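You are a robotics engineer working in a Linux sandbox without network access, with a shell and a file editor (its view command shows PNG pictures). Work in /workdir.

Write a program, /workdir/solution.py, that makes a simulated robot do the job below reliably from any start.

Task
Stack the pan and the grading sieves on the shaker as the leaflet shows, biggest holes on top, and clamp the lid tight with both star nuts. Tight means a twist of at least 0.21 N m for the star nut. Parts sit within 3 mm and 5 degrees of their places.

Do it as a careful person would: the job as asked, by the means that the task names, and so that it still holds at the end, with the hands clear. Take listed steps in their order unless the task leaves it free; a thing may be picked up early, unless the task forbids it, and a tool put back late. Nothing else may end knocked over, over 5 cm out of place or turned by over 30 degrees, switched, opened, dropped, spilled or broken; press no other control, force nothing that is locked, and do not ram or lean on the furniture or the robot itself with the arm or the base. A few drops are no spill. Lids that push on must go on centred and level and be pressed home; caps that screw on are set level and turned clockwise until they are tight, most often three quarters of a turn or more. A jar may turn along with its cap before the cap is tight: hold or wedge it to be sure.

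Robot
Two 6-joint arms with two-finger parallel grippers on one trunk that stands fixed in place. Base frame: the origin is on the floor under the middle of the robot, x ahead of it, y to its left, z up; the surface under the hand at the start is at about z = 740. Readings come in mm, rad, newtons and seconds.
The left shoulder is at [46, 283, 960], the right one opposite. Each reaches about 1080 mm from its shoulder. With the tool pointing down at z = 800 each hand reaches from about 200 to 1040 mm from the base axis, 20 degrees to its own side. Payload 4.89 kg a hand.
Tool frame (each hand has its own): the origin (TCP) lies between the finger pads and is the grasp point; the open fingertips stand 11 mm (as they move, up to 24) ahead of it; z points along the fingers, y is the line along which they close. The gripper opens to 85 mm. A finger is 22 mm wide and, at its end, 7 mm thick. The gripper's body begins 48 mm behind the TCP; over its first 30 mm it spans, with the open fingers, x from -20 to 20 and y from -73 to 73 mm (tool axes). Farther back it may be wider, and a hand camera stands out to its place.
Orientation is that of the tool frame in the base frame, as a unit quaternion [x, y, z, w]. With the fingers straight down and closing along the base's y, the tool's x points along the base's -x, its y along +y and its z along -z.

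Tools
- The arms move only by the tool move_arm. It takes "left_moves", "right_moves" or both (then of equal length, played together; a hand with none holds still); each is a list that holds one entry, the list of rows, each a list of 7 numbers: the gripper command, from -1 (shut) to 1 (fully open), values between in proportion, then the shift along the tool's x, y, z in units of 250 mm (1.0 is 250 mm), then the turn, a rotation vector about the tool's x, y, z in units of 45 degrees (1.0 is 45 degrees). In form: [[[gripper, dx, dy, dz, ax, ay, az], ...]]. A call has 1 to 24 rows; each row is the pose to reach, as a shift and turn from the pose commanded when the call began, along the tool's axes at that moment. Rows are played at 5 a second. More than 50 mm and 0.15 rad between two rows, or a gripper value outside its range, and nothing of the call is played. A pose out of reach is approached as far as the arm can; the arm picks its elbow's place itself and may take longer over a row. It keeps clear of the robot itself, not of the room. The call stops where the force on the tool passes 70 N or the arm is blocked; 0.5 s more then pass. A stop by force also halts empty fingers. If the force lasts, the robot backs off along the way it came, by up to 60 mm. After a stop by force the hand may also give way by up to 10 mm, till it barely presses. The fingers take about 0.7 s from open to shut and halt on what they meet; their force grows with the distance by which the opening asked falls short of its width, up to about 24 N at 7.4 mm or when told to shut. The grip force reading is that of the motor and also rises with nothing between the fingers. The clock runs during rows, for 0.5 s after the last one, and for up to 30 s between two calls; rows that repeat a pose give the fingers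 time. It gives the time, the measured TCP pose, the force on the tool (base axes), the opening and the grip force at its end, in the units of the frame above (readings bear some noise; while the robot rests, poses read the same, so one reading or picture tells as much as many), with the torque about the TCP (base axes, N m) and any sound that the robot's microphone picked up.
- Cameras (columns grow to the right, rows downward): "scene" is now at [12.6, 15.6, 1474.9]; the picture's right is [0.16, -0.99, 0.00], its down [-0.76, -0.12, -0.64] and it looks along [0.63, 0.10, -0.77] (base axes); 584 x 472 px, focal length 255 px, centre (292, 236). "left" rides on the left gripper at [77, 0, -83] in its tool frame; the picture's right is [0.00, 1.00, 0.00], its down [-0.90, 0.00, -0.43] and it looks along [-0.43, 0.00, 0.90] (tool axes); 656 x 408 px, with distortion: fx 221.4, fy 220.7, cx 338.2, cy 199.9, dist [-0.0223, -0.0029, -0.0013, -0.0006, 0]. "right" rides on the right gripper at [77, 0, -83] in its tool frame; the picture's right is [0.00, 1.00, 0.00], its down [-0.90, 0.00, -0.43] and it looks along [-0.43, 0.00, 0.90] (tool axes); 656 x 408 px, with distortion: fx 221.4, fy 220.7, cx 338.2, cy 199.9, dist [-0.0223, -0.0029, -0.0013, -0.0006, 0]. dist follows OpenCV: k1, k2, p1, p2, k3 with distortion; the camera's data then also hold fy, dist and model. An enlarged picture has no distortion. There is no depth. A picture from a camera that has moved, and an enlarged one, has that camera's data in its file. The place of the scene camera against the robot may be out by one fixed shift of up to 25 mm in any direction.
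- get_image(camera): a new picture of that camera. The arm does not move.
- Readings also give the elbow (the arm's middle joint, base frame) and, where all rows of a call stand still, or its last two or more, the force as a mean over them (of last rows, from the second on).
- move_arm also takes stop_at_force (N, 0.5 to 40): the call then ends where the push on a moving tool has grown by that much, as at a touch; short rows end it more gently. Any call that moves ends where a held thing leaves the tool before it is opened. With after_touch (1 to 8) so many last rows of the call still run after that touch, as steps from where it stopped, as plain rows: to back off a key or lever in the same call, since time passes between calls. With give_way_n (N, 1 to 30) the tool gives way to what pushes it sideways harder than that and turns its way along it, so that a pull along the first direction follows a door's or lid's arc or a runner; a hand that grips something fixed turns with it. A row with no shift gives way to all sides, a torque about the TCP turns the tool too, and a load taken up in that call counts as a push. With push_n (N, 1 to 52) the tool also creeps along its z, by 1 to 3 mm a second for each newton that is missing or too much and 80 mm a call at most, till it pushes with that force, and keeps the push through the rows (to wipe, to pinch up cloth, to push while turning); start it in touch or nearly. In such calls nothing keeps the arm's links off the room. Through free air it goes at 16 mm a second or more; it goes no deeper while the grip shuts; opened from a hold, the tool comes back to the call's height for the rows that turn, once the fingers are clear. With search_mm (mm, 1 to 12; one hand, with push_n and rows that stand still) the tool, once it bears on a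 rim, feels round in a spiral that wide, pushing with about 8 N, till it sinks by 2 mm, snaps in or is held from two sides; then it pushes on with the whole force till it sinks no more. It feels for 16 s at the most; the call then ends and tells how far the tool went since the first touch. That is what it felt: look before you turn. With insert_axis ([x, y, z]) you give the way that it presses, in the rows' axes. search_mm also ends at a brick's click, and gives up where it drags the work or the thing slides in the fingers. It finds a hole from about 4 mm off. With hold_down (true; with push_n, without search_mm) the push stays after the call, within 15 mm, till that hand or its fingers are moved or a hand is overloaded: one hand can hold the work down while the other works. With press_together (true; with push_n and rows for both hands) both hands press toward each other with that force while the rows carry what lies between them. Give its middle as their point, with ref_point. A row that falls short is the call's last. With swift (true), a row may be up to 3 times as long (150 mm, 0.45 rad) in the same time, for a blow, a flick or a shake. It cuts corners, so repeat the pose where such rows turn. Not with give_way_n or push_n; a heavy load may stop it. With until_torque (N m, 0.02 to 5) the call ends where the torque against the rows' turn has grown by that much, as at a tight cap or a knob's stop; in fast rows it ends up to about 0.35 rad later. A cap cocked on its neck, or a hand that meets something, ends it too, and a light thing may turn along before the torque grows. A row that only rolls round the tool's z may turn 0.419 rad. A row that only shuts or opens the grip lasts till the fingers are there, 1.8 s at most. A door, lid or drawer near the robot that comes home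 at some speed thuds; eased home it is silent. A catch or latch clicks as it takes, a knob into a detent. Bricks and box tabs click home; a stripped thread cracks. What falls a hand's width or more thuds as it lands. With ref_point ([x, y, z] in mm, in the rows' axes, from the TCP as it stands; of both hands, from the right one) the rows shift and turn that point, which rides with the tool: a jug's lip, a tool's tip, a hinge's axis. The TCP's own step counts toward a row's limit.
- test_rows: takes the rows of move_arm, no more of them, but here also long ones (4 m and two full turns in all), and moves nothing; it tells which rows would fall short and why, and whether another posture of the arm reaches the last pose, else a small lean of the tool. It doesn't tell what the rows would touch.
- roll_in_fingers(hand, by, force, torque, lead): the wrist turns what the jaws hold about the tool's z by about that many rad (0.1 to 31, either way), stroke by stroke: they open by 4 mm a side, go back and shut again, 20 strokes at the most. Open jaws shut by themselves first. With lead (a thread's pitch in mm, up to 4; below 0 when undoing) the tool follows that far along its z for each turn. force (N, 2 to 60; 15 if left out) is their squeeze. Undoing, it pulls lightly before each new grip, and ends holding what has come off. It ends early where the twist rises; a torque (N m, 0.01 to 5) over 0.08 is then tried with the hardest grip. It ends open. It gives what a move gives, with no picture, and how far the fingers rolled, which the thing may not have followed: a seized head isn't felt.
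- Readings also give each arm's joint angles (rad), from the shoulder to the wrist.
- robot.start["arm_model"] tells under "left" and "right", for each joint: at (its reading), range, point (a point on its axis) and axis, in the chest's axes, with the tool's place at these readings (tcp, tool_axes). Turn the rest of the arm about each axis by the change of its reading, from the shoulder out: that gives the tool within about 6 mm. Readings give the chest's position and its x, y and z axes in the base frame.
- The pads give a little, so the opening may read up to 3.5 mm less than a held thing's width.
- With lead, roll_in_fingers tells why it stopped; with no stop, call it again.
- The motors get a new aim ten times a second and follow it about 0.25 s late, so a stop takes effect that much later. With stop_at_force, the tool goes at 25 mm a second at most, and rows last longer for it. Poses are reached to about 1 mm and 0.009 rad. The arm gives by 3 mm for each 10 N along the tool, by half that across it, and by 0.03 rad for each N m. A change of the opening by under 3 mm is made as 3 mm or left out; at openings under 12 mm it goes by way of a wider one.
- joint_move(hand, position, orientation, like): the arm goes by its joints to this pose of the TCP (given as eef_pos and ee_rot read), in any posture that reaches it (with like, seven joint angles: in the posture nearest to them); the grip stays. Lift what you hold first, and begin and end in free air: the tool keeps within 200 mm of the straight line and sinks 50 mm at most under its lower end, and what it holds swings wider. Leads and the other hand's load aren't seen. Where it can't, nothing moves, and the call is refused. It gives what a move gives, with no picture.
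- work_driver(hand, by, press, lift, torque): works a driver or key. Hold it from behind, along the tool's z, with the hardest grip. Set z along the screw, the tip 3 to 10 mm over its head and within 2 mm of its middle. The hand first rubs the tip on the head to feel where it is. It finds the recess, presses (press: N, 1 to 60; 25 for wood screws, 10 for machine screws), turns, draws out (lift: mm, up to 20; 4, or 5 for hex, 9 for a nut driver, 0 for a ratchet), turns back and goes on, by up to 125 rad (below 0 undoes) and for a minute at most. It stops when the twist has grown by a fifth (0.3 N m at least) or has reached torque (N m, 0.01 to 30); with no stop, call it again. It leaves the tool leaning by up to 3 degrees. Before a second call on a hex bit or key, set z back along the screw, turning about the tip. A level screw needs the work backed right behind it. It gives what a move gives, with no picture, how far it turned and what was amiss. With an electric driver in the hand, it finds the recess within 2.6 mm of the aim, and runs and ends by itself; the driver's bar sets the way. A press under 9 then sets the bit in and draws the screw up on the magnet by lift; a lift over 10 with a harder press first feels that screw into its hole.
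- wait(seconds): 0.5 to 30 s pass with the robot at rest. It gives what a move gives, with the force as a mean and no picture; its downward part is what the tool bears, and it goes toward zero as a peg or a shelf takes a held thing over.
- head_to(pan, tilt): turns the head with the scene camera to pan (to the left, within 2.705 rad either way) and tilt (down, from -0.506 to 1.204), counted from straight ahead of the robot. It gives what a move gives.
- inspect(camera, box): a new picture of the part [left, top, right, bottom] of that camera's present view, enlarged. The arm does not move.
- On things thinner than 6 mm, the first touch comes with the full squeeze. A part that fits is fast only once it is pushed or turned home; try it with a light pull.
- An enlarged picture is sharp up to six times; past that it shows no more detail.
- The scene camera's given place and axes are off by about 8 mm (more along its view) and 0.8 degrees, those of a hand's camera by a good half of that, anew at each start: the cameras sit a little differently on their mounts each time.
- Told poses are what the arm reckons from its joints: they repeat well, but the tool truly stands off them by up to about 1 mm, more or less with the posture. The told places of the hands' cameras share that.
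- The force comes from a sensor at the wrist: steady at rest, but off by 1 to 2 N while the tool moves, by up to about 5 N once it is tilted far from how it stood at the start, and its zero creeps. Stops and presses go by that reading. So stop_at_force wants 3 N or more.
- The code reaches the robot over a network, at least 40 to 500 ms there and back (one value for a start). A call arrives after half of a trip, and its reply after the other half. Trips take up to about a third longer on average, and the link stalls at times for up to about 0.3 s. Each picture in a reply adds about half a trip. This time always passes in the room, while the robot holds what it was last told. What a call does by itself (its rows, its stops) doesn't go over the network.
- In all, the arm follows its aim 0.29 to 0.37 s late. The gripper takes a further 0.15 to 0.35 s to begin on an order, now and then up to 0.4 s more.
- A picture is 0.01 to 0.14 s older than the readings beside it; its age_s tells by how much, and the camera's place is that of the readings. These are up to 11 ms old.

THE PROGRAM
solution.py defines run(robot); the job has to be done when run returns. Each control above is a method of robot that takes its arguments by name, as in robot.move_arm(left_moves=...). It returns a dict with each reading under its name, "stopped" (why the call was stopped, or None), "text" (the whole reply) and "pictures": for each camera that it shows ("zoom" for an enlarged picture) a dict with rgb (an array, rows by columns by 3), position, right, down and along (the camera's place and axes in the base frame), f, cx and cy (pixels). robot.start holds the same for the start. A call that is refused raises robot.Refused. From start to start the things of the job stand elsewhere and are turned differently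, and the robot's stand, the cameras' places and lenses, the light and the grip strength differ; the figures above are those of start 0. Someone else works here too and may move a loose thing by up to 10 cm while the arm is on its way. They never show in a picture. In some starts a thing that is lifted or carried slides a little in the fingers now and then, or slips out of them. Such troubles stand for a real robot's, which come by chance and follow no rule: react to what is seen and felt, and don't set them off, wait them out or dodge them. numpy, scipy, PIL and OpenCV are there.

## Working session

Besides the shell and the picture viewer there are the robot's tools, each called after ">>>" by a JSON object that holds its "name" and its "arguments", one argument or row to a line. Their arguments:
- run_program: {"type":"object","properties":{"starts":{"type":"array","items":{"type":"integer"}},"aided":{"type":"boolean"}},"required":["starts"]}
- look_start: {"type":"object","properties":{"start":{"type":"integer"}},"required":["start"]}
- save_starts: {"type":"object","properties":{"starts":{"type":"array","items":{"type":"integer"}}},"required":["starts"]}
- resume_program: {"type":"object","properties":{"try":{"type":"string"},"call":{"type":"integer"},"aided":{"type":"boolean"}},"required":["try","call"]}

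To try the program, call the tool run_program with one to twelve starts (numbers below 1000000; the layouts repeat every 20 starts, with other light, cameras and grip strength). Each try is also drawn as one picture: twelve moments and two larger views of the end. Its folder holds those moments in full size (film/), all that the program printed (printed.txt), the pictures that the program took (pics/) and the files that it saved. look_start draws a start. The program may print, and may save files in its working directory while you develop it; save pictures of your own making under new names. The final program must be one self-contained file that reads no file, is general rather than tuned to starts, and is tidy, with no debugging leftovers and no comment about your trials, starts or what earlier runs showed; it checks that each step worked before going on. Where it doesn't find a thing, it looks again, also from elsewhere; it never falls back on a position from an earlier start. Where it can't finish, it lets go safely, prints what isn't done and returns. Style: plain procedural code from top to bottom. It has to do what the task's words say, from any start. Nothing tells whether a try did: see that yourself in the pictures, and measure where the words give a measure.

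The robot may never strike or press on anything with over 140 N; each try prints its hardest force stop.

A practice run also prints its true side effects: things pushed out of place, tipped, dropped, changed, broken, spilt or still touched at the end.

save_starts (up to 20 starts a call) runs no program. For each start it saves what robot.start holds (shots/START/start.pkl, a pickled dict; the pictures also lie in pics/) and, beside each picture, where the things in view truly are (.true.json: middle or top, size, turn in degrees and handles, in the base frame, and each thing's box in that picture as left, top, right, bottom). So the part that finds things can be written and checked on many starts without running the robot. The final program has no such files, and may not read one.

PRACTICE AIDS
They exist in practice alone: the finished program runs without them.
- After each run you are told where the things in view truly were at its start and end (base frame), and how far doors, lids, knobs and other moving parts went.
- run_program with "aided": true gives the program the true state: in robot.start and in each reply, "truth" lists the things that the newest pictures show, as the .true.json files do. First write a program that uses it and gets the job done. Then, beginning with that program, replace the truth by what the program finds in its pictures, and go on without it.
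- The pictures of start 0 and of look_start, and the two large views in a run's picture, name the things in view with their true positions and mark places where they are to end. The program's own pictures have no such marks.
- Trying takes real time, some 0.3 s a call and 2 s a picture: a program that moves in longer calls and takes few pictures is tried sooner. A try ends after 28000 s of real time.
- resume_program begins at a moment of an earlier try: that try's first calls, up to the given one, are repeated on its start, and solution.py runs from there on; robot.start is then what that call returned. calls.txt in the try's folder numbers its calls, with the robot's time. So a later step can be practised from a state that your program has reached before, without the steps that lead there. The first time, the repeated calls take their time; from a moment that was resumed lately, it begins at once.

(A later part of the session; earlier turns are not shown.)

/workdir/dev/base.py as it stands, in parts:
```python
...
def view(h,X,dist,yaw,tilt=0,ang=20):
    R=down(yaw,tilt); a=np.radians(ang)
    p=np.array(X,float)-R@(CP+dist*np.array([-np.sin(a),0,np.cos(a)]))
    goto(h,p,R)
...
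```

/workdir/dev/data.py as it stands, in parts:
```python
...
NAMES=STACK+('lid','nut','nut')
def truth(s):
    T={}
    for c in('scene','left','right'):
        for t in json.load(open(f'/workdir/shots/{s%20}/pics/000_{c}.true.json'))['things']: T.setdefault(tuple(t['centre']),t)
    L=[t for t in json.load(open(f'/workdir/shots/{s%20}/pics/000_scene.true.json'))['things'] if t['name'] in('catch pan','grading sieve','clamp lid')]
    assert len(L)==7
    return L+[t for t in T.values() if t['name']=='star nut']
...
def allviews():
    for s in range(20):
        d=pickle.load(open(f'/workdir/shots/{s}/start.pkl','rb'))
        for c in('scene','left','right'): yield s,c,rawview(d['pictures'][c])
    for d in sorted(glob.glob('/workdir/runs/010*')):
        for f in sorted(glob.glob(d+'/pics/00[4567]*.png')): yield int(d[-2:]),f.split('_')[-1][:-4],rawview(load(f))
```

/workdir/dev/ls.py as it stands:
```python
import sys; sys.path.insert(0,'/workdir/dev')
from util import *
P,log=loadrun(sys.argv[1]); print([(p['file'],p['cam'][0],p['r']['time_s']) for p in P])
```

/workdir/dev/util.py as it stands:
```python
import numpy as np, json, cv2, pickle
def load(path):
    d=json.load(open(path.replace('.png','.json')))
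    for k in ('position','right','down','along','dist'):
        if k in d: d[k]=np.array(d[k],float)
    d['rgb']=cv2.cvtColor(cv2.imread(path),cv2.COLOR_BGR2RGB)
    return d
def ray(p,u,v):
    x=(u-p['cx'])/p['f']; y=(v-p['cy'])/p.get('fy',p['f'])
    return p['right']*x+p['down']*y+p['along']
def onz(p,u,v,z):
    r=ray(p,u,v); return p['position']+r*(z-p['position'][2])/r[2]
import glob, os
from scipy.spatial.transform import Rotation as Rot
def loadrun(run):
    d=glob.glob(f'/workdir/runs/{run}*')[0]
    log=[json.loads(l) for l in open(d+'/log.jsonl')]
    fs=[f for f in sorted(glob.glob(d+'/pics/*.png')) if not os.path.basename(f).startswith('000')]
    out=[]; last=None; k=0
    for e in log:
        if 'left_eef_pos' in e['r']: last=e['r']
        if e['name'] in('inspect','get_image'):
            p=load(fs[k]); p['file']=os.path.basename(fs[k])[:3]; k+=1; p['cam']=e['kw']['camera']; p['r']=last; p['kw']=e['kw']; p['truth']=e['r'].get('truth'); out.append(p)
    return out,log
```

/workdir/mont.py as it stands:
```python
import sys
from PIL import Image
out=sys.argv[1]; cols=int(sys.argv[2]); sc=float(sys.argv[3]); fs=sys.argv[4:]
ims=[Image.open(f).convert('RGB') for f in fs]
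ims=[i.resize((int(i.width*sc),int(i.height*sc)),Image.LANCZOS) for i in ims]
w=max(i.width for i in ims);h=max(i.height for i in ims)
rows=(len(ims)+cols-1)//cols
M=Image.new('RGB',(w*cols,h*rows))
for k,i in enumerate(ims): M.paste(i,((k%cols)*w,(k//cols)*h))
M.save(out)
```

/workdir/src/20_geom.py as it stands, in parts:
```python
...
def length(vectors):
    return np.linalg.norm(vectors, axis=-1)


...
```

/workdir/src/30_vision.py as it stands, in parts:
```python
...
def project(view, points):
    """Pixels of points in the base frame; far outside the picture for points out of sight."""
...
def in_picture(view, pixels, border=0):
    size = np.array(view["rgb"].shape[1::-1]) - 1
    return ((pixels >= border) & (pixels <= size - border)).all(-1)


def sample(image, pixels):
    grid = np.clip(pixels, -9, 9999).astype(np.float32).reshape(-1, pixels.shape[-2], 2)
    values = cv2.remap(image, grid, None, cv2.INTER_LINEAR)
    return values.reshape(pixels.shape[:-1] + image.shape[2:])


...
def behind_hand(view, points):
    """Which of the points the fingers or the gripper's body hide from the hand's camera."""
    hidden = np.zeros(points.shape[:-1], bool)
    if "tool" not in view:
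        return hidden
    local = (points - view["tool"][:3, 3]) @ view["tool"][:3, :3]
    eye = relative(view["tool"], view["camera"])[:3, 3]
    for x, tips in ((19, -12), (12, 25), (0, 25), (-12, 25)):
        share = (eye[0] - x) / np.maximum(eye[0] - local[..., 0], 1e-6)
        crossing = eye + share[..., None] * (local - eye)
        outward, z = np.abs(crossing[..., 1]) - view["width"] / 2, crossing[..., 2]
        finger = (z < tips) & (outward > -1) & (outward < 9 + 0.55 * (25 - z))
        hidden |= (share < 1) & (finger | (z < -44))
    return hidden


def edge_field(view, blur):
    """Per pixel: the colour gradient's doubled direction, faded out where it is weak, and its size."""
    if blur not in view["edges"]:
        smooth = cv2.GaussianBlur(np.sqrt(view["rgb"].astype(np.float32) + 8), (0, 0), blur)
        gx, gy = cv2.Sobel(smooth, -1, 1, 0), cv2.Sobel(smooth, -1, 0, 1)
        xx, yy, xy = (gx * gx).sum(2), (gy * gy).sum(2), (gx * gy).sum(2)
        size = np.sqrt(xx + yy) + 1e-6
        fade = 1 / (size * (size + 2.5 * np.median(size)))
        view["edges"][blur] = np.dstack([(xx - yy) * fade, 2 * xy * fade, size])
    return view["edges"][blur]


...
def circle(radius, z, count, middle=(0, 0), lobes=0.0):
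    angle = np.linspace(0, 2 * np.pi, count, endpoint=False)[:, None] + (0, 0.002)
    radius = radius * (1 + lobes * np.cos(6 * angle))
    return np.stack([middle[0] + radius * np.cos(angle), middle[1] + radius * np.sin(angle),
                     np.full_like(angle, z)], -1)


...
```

View /tmp/a.png

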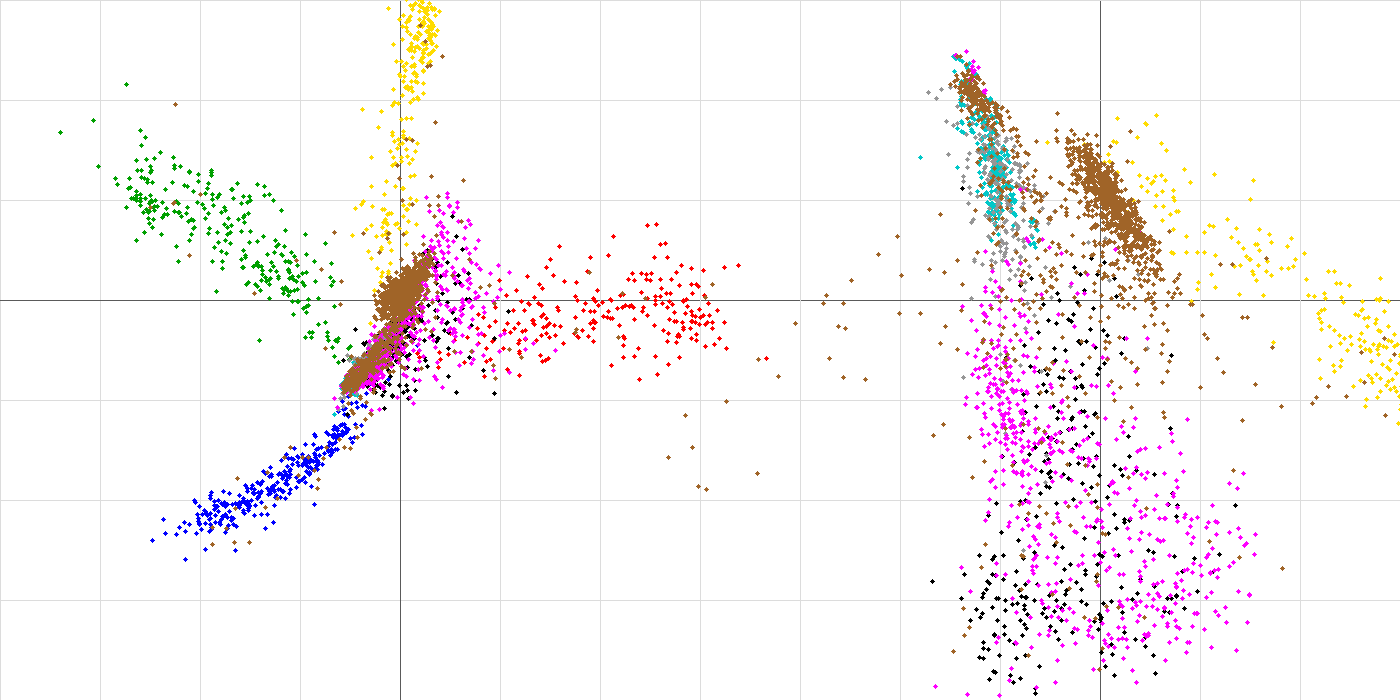

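```bash
cd /workdir; cat > src/35_spot.py <<'EOF'


# ---------------------------------------------------------------- spotting things by colour
# A look is a height over the table and rings (colour, from radius, to radius, weight) seen there.

LOOKS = {
    "shaker": (DECK_HEIGHT + 3, (("black", 50, 55, 1), ("grey", 0, 40, 1), ("grey", 60, 66, 1))),
    "pan": (12, (("grey", 0, 16, 2), ("grey", 16, 36, 1), ("grey", 48, 52, 0.1), ("black", 0, 55, -3),
                 ("coloured", 36, 62, -6), ("wood", 68, 80, 1.5))),
    "lid": (22, (("grey", 26, 42, 1), ("black", 0, 9, 1), ("black", 30, 60, -3), ("wood", 68, 80, 1))),
    "nut": (13, (("black", 0, 12, 1), ("black", 23, 32, -4), ("coloured", 0, 30, -2), ("wood", 23, 40, 0.7))),
    "black sieve": (22, (("black", 48, 52, 2), ("wood", 0, 25, -0.3), ("wood", 70, 80, 1))),
    **{colour + " sieve": (22, ((colour, 48, 52, 1), (colour, 0, 22, -1), (colour, 72, 80, -1)))
       for colour in ("blue", "green", "yellow", "red")}}


def ramp(values, low, high):
    return np.clip((values - low) / (high - low), 0, 1)


def colours_of(view):
    """Maps from 0 to 1 for each colour, judged against the wood of the table in the same picture."""
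    if "colours" not in view:
        logs = np.log(cv2.GaussianBlur(view["rgb"].astype(np.float32), (0, 0), 0.6) + 10)
        a, b = logs[..., 0] - logs[..., 1], logs[..., 1] - logs[..., 2]
        woody = (np.abs(a - 0.27) < 0.17) & (np.abs(b - 0.52) < 0.25) & (logs[..., 0] > 4.6)
        wood = np.median(logs[woody], 0) if woody.mean() > 0.05 else np.log(np.float32([185, 145, 90]))
        a, b = a - wood[0] + wood[1], b - wood[1] + wood[2]
        maps = {"blue": ramp(a, -0.3, -0.5) * ramp(b, -0.55, -0.75),
                "green": ramp(a, -0.35, -0.55) * ramp(b, -0.35, -0.15),
                "yellow": ramp(b - 1.3 * a, 0.2, 0.55) * ramp(a, -0.35, -0.2),
                "red": ramp(a, 0.45, 0.75)}
        maps["coloured"] = np.clip(sum(maps.values()), 0, 1)
        maps["black"] = ramp(logs.max(2) - wood[0], -0.6, -1.1) * (1 - maps["coloured"])
        rest = 1 - maps["coloured"] - maps["black"]
        maps["grey"] = rest * ramp(a + b, -0.18, -0.36)
        maps["wood"] = rest - maps["grey"]
        view["colours"] = maps
    return view["colours"]


def spot(view, name, middle, reach, floor=TABLE_Z):
    """Likely places of a thing standing on floor within reach of middle: (score, place), best first."""
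    height, rings = LOOKS[name]
    steps = np.arange(-reach - 81, reach + 82, 3.0)
    grid = np.stack(np.broadcast_arrays(middle[0] + steps[:, None], middle[1] + steps, floor + height), -1)
    pixels = project(view, grid)
    shown = (in_picture(view, pixels) & ~behind_hand(view, grid)).astype(np.float32)
    radius = 3 * np.hypot(*np.mgrid[-27:28, -27:28])
    score = (np.hypot(steps[:, None], steps) < reach).astype(np.float32)
    for colour, inner, outer, weight in rings:
        ring = ((radius >= inner) & (radius <= outer)).astype(np.float32)
        seen = cv2.filter2D(shown, -1, ring / ring.sum())
        share = cv2.filter2D(sample(colours_of(view)[colour], pixels) * shown, -1, ring / ring.sum())
        share = np.clip(share / np.maximum(seen, 0.6), 0, 1)
        score *= (share if weight > 0 else 1 - share) ** abs(weight)
    score = cv2.GaussianBlur(score, (0, 0), 1)
    peaks = (score == ndimage.maximum_filter(score, 17 if name == "nut" else 45)) & (score > 0.08)
    order = np.argsort(-score[peaks])[:8]
    return list(zip(score[peaks][order], grid[peaks][order] - (0, 0, height)))
EOF
python3 - <<'EOF'
import re
p='/workdir/src/30_vision.py'; s=open(p).read()
old=s[s.index("    for x, tips in ((19"):s.index("def edge_field")]
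new='''    for x, tips in ((19, -12), (12, 25), (0, 25), (-12, 25)):
        share = (eye[0] - x) / np.maximum(eye[0] - local[..., 0], 1e-6)
        crossing = eye + share[..., None] * (local - eye)
        outward, z = np.abs(crossing[..., 1]) - view["width"] / 2, crossing[..., 2]
        finger = (z < tips) & (outward > -1) & (outward < 9 + 0.55 * (25 - z))
        hidden |= (share < 1) & (finger | (z < -49))
    return hidden


'''
open(p,'w').write(s.replace(old,new))
EOF
cat > dev/t2.py <<'EOF'
from data import *
import collections
R=collections.defaultdict(list); t0=time.time()
for s,c,v in allviews():
    T=truth(s)
    if c=='scene':
        k=spot(v,'shaker',(700,0),600); R['shaker',c].append((k[0][0],k[1][0] if len(k)>1 else 0,s,0)); R['S',s]=k[0][1]
    mid=R['S',s%20]
    for n in NAMES[:-1]:
        K=spot(v,n,mid,560); C=np.array([t['centre'] for m,t in zip(NAMES,T) if m==n]).reshape(-1,3)
        if not len(C): continue
        false=[(k[0],(k[1]-mid)[:2]) for k in K if length(C[:,:2]-k[1][:2]).min()>65 and k[1][0]<mid[0]+260]+[(0,0)]
        for x in C:
            P=circle(20 if n=='nut' else 55,760,20,x[:2])[:,0]
            if not in_picture(v,project(v,P)).all() or behind_hand(v,P).any(): continue
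            R[n,c if c in('scene','zoom') else 'hand'].append((max([k[0] for k in K if length(x[:2]-k[1][:2])<65]+[0]),false[0][0],s,false[0][1]))
print(time.time()-t0)
for k,L in sorted(R.items(),key=lambda k:str(k[0][1])):
    if k[0]=='S': continue
    A=np.array([l[:2] for l in L]); print(k,len(A),'true',np.percentile(A[:,0],[0,10,50]),'false',np.percentile(A[:,1],[50,90,100]),[(l[2],round(float(l[0]),2),round(float(l[1]),2),l[3]) for l in L if l[1]>=l[0]*.8][:4] if k[1]!='scene' else '')
EOF
cd dev; python3 t2.py
```

```text
64.71009564399719
('pan', 'hand') 48 true [0.   0.   0.23] false [0.52 0.75 0.91] [(0, 0.0, 0.48, array([-443.,  -56.])), (0, 0.0, 0.52, array([-224., -134.])), (1, 0.84, 0.75, array([-194.,  172.])), (2, 0.0, 0.4, array([64.,  4.]))]
('blue sieve', 'hand') 45 true [0.   0.   0.45] false [0.   0.22 0.34] [(2, 0.0, 0.0, 0), (3, 0.0, 0.0, 0), (4, 0.0, 0.0, 0), (4, 0.0, 0.0, 0)]
('green sieve', 'hand') 39 true [0.   0.   0.43] false [0.   0.17 0.29] [(0, 0.0, 0.0, 0), (0, 0.0, 0.0, 0), (2, 0.0, 0.0, 0), (3, 0.0, 0.0, 0)]
('yellow sieve', 'hand') 42 true [0.   0.   0.39] false [0.   0.19 0.28] [(0, 0.0, 0.0, 0), (4, 0.0, 0.0, 0), (4, 0.0, 0.0, 0), (7, 0.0, 0.0, 0)]
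('red sieve', 'hand') 38 true [0. 0. 0.] false [0.   0.21 0.23] [(0, 0.0, 0.0, 0), (0, 0.0, 0.0, 0), (2, 0.0, 0.0, 0), (3, 0.0, 0.0, 0)]
('black sieve', 'hand') 40 true [0.   0.   0.24] false [0.   0.16 0.32] [(0, 0.0, 0.17, array([-434.,  343.])), (0, 0.0, 0.11, array([-296., -428.])), (7, 0.0, 0.09, array([-128., -329.])), (8, 0.0, 0.0, 0)]
('lid', 'hand') 30 true [0.   0.   0.49] false [0.2  0.27 0.34] [(2, 0.0, 0.0, 0), (4, 0.0, 0.0, 0), (14, 0.0, 0.22, array([61.,  4.])), (23, 0.0, 0.21, array([142., 421.]))]
('nut', 'hand') 78 true [0.   0.   0.73] false [0.28 0.44 0.62] [(3, 0.0, 0.0, 0), (4, 0.0, 0.0, 0), (4, 0.0, 0.0, 0), (9, 0.0, 0.34, array([-311.,  -20.]))]
('shaker', 'scene') 20 true [0.16 0.18 0.26] false [0.23 0.25 0.26] 
('pan', 'scene') 20 true [0.   0.   0.37] false [0.54 0.59 0.62] 
('blue sieve', 'scene') 20 true [0.   0.   0.36] false [0.   0.18 0.26] 
('green sieve', 'scene') 20 true [0.   0.   0.27] false [0.   0.19 0.2 ] 
('yellow sieve', 'scene') 20 true [0.   0.   0.52] false [0.   0.18 0.19] 
('red sieve', 'scene') 20 true [0. 0. 0.] false [0.   0.19 0.22] 
('black sieve', 'scene') 20 true [0.   0.   0.39] false [0.16 0.23 0.37] 
('lid', 'scene') 20 true [0.   0.   0.59] false [0.16 0.21 0.27] 
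('nut', 'scene') 39 true [0.   0.   0.64] false [0.29 0.35 0.38] 
('blue sieve', 'zoom') 17 true [0.   0.   0.67] false [0.   0.05 0.19] [(22, 0.0, 0.0, 0), (22, 0.0, 0.0, 0), (23, 0.0, 0.0, 0), (23, 0.0, 0.0, 0)]
('yellow sieve', 'zoom') 12 true [0.   0.   0.65] false [0.   0.18 0.22] [(24, 0.0, 0.0, 0), (27, 0.0, 0.0, 0), (28, 0.0, 0.0, 0), (33, 0.0, 0.2, array([235., 499.]))]
('black sieve', 'zoom') 16 true [0.   0.   0.67] false [0.   0.16 0.21] [(27, 0.0, 0.0, 0), (27, 0.0, 0.0, 0), (28, 0.0, 0.16, array([-260.,  490.])), (33, 0.0, 0.0, 0)]
('lid', 'zoom') 12 true [0.   0.   0.57] false [0.16 0.2  0.22] [(22, 0.0, 0.0, 0), (23, 0.0, 0.0, 0), (24, 0.0, 0.0, 0), (33, 0.0, 0.0, 0)]
('nut', 'zoom') 36 true [0.   0.   0.63] false [0.23 0.34 0.38] [(23, 0.0, 0.0, 0), (23, 0.0, 0.0, 0), (24, 0.0, 0.0, 0), (24, 0.0, 0.23, array([ 172., -125.]))]
('pan', 'zoom') 12 true [0.  0.  0.4] false [0.3  0.59 0.64] [(22, 0.0, 0.0, 0), (23, 0.0, 0.0, 0), (27, 0.0, 0.59, array([-122., -446.])), (28, 0.0, 0.64, array([-137., -506.]))]
('green sieve', 'zoom') 14 true [0.   0.   0.42] false [0.   0.2  0.21] [(22, 0.0, 0.0, 0), (23, 0.0, 0.0, 0), (27, 0.0, 0.0, 0), (28, 0.0, 0.21, array([-368., -401.]))]
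('red sieve', 'zoom') 12 true [0. 0. 0.] false [0.   0.21 0.22] [(22, 0.0, 0.0, 0), (23, 0.0, 0.0, 0), (24, 0.0, 0.0, 0), (27, 0.0, 0.14, array([-293., -470.]))]
```

```bash
cd /workdir; python3 - <<'EOF'
p='/workdir/src/35_spot.py'; s=open(p).read()
s=s.replace('''(("black", 50, 55, 1), ("grey", 0, 40, 1), ("grey", 60, 66, 1))''','''(("dim", 50, 55, 2), ("grey", 0, 42, 1), ("dim", 0, 42, -3),
                                 ("grey", 61, 66, 1), ("dim", 61, 66, -2))''')
s=s.replace('''        rest = 1 -''','''        maps["dim"] = ramp(logs.max(2) - wood[0], -0.1, -0.5)
        rest = 1 -''')
s=s.replace("    score = cv2.GaussianBlur(score, (0, 0), 1)\n","    score = 0.8 * score + 0.2 * cv2.GaussianBlur(score, (0, 0), 2)\n")
open(p,'w').write(s)
EOF
cd dev; python3 t2.py
```

```text
Traceback (most recent call last):
  File "/workdir/dev/t2.py", line 7, in <module>
    k=spot(v,'shaker',(700,0),600); R['shaker',c].append((k[0][0],k[1][0] if len(k)>1 else 0,s,0)); R['S',s]=k[0][1]
                                                          ~^^^
IndexError: list index out of range
```

```bash
cd /workdir/dev; cat > t3.py <<'EOF'
from data import *
ims=[]
for s,c,v in allviews():
    if (s,c) in((0,'scene'),(2,'scene'),(23,'zoom'),(2,'left'),(2,'right')):
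        m=colours_of(v); col=dict(blue=(255,0,0),green=(0,255,0),yellow=(0,255,255),red=(0,0,255),grey=(220,220,220),wood=(40,90,130))
        im=sum(m[k][...,None]*np.array(x) for k,x in col.items()).clip(0,255).astype(np.uint8)
        if c=='scene': im=im[130:320,160:420]; print(spot(v,'shaker',(700,0),600))
        ims.append(cv2.resize(im,(600,440),interpolation=cv2.INTER_NEAREST))
cv2.imwrite('/tmp/a.png',np.vstack([np.hstack(ims[k:k+3]) for k in(0,3)]))
EOF
python3 t3.py
```

```text
[(np.float32(0.38481224), array([655.,  96., 740.]))]
[(np.float32(0.4055992), array([787.,  39., 740.]))]
```

View /tmp/a.png

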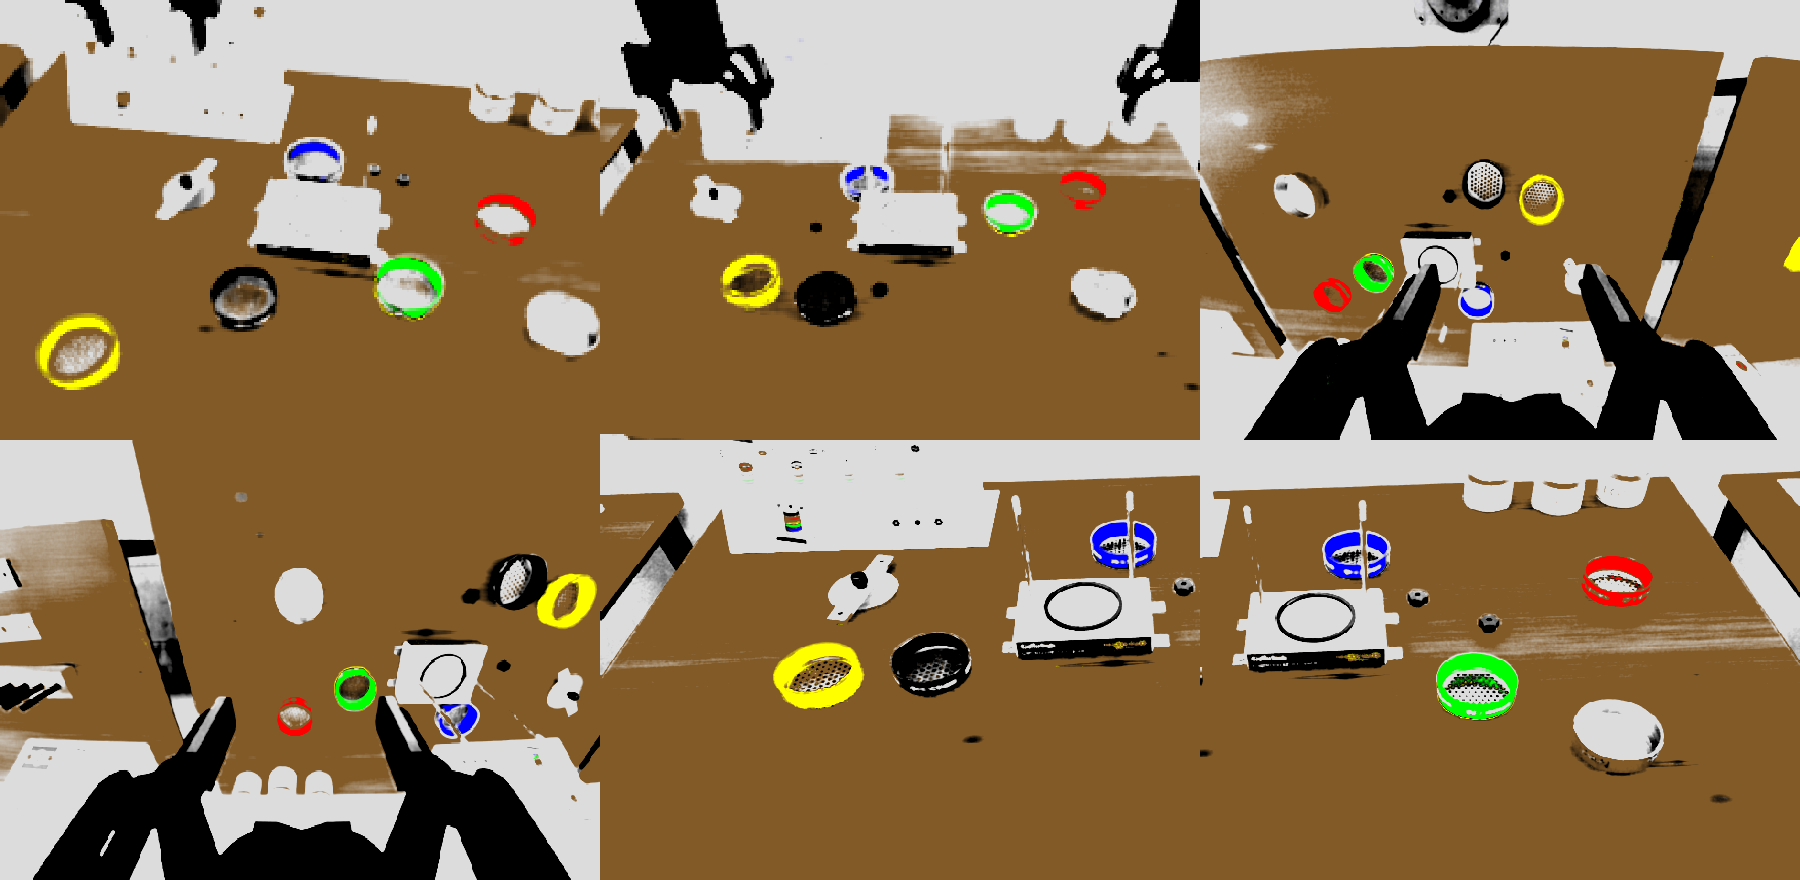

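```bash
cd /workdir; python3 - <<'EOF'
p='/workdir/src/35_spot.py'; s=open(p).read()
head=s[:s.index('# A look is')]; mid=s[s.index('def ramp'):s.index('def spot')].replace('-0.1, -0.5','0.0, -0.5')
s=head+'''# A look is a set of rings around a thing's axis: (colour, height, from radius, to radius, weight).
# A weight below zero counts against the colour; "edge" stands for edges that run along the ring.

LOOKS = {
    "shaker": (("dim", 47, 50, 55, 1), ("edge", 47, 46, 59, 1), ("grey", 47, 0, 42, 1),
               ("dim", 47, 0, 42, -2), ("grey", 47, 61, 66, 2), ("dim", 47, 61, 66, -1)),
    "pan": (("edge", 34, 48, 54, 1.5), ("grey", 12, 0, 30, 1), ("black", 12, 0, 45, -3),
            ("coloured", 34, 36, 62, -8), ("wood", 12, 68, 80, 0.5)),
    "lid": (("grey", 22, 26, 42, 1), ("black", 34, 0, 9, 1), ("black", 22, 30, 60, -3),
            ("edge", 9, 49, 55, 0.5), ("wood", 22, 68, 80, 0.7)),
    "nut": (("black", 13, 0, 12, 1), ("dim", 13, 10, 15, 2), ("black", 13, 23, 32, -4),
            ("edge", 13, 13, 19, 1), ("coloured", 13, 0, 30, -2), ("wood", 13, 23, 40, 0.5)),
    "black sieve": (("black", 22, 48, 52, 1.5), ("edge", 34, 48, 54, 0.5), ("wood", 22, 70, 80, 0.7)),
    **{colour + " sieve": ((colour, 22, 48, 52, 1), (colour, 22, 0, 22, -1), (colour, 22, 72, 80, -1))
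       for colour in ("blue", "green", "yellow", "red")}}


'''+mid+'''def spot(view, name, middle, reach):
    """Likely places of a thing within reach of middle and level with it: (score, place), best first."""
    steps = np.arange(-reach - 81, reach + 82, 3.0)
    grid = np.stack(np.broadcast_arrays(middle[0] + steps[:, None], middle[1] + steps, middle[2]), -1)
    down, across = np.mgrid[-81:82:3, -81:82:3].astype(np.float32)
    radius, doubled = np.hypot(down, across), 2 * np.arctan2(down, across)
    shown = (in_picture(view, project(view, grid)) & ~behind_hand(view, grid)).astype(np.float32)
    score = (np.hypot(steps[:, None], steps) < reach).astype(np.float32)
    pixels = {height: project(view, grid + (0, 0, height)) for height in {ring[1] for ring in LOOKS[name]}}
    for colour, height, inner, outer, weight in LOOKS[name]:
        ring = ((radius >= inner) & (radius <= outer)).astype(np.float32)
        ring /= ring.sum()
        if colour == "edge":
            field = edge_field({"rgb": sample(view["rgb"], pixels[height]), "edges": {}}, 0.7)
            share = (cv2.filter2D(field[..., 0] * shown, -1, ring * np.cos(doubled))
                     + cv2.filter2D(field[..., 1] * shown, -1, ring * np.sin(doubled))) / 0.7
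        else:
            share = cv2.filter2D(sample(colours_of(view)[colour], pixels[height]) * shown, -1, ring)
        share = np.clip(share / np.maximum(cv2.filter2D(shown, -1, ring), 0.6), 0.05, 1)
        score *= (share if weight > 0 else 1.05 - share) ** abs(weight)
    score = 0.8 * score + 0.2 * cv2.GaussianBlur(score, (0, 0), 2)
    peaks = (score == ndimage.maximum_filter(score, 17 if name == "nut" else 45)) & (score > 0.1)
    order = np.argsort(-score[peaks])[:8]
    return list(zip(score[peaks][order], grid[peaks][order]))
'''
open(p,'w').write(s)
EOF
cd dev; sed -i "s/(700,0),600/(700,0,740),600/" t2.py; python3 t2.py
```

```text
84.83196973800659
('pan', 'hand') 48 true [0.45 0.59 0.8 ] false [0.39 0.96 0.99] [(0, 0.85, 0.84, array([-149.,   85.])), (1, 0.83, 0.99, array([-194.,  166.])), (4, 0.78, 0.96, array([-194.,   46.])), (5, 0.84, 0.97, array([-164.,  145.]))]
('blue sieve', 'hand') 45 true [0.36 0.42 0.53] false [0.   0.23 0.3 ] []
('green sieve', 'hand') 39 true [0.49 0.61 0.78] false [0.16 0.22 0.3 ] []
('yellow sieve', 'hand') 42 true [0.5  0.65 0.84] false [0.17 0.23 0.3 ] []
('red sieve', 'hand') 38 true [0.27 0.55 0.73] false [0.05 0.21 0.38] []
('black sieve', 'hand') 40 true [0.3  0.4  0.68] false [0.   0.14 0.21] []
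('lid', 'hand') 30 true [0.29 0.37 0.44] false [0.16 0.21 0.29] []
('nut', 'hand') 78 true [0.   0.39 0.8 ] false [0.18 0.29 0.48] [(16, 0.3, 0.28, array([-143., -245.])), (19, 0.48, 0.48, array([103., 355.])), (19, 0.27, 0.29, array([142., 301.])), (23, 0.0, 0.13, array([121., 322.]))]
('shaker', 'scene') 20 true [0.31 0.62 0.73] false [0.  0.  0.1] 
('pan', 'scene') 20 true [0.35 0.5  0.58] false [0.23 0.36 0.61] 
('blue sieve', 'scene') 20 true [0.15 0.32 0.44] false [0.   0.18 0.2 ] 
('green sieve', 'scene') 20 true [0.49 0.52 0.77] false [0.18 0.2  0.21] 
('yellow sieve', 'scene') 20 true [0.84 0.85 0.89] false [0.13 0.16 0.19] 
('red sieve', 'scene') 20 true [0.44 0.47 0.56] false [0.   0.21 0.23] 
('black sieve', 'scene') 20 true [0.42 0.53 0.75] false [0.   0.14 0.45] 
('lid', 'scene') 20 true [0.35 0.41 0.48] false [0.14 0.22 0.3 ] 
('nut', 'scene') 39 true [0.   0.2  0.48] false [0.22 0.27 0.29] 
('blue sieve', 'zoom') 17 true [0.73 0.74 0.81] false [0.   0.06 0.21] []
('yellow sieve', 'zoom') 12 true [0.94 0.96 0.96] false [0. 0. 0.] []
('black sieve', 'zoom') 16 true [0.78 0.79 0.83] false [0.05 0.13 0.16] []
('lid', 'zoom') 12 true [0.54 0.56 0.63] false [0.17 0.28 0.29] []
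('nut', 'zoom') 36 true [0.   0.28 0.62] false [0.19 0.25 0.37] [(24, 0.0, 0.24, array([ 67., 346.])), (24, 0.0, 0.14, array([-101.,  -71.])), (28, 0.21, 0.25, array([145., 343.])), (28, 0.15, 0.2, array([ -35., -107.]))]
('pan', 'zoom') 12 true [0.83 0.84 0.88] false [0.22 0.31 0.39] []
('green sieve', 'zoom') 14 true [0.84 0.88 0.93] false [0.08 0.23 0.27] []
('red sieve', 'zoom') 12 true [0.73 0.74 0.77] false [0.   0.   0.24] []
```

```bash
cd /workdir; sed -i 's/("coloured", 34, 36, 62, -8), ("wood", 12, 68, 80, 0.5)),/("black", 28, 48, 52, -1.5), ("coloured", 34, 36, 62, -8), ("wood", 12, 68, 80, 0.5)),/' src/35_spot.py; python3 dev/ls.py 004 | cut -c1-700; python3 mont.py /tmp/a.png 3 0.9 $(ls runs/004*/pics/*zoom.png | head -9)
```

```text
[('002', 'l', 2.6), ('003', 'l', 2.6), ('004', 'l', 2.6), ('007', 'l', 5.5), ('008', 'l', 5.5), ('009', 'l', 5.5), ('011', 'l', 8.3), ('014', 'l', 11.1), ('016', 'l', 13.6), ('017', 'l', 13.6), ('018', 'l', 13.6), ('021', 'l', 16.3), ('023', 'l', 19.2), ('024', 'l', 19.2), ('025', 'l', 19.2), ('028', 'l', 21.9), ('030', 'l', 26.0), ('033', 'l', 30.7), ('037', 'r', 36.9), ('038', 'r', 36.9), ('039', 'r', 36.9), ('041', 'r', 39.9), ('042', 'r', 39.9), ('043', 'r', 39.9), ('046', 'r', 42.5), ('048', 'r', 45.2), ('051', 'r', 47.9), ('052', 'r', 47.9), ('053', 'r', 47.9), ('055', 'r', 50.6), ('058', 'r', 53.5), ('059', 'r', 53.5), ('060', 'r', 53.5), ('062', 'r', 56.3), ('065', 'r', 58.5), ('068'
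```

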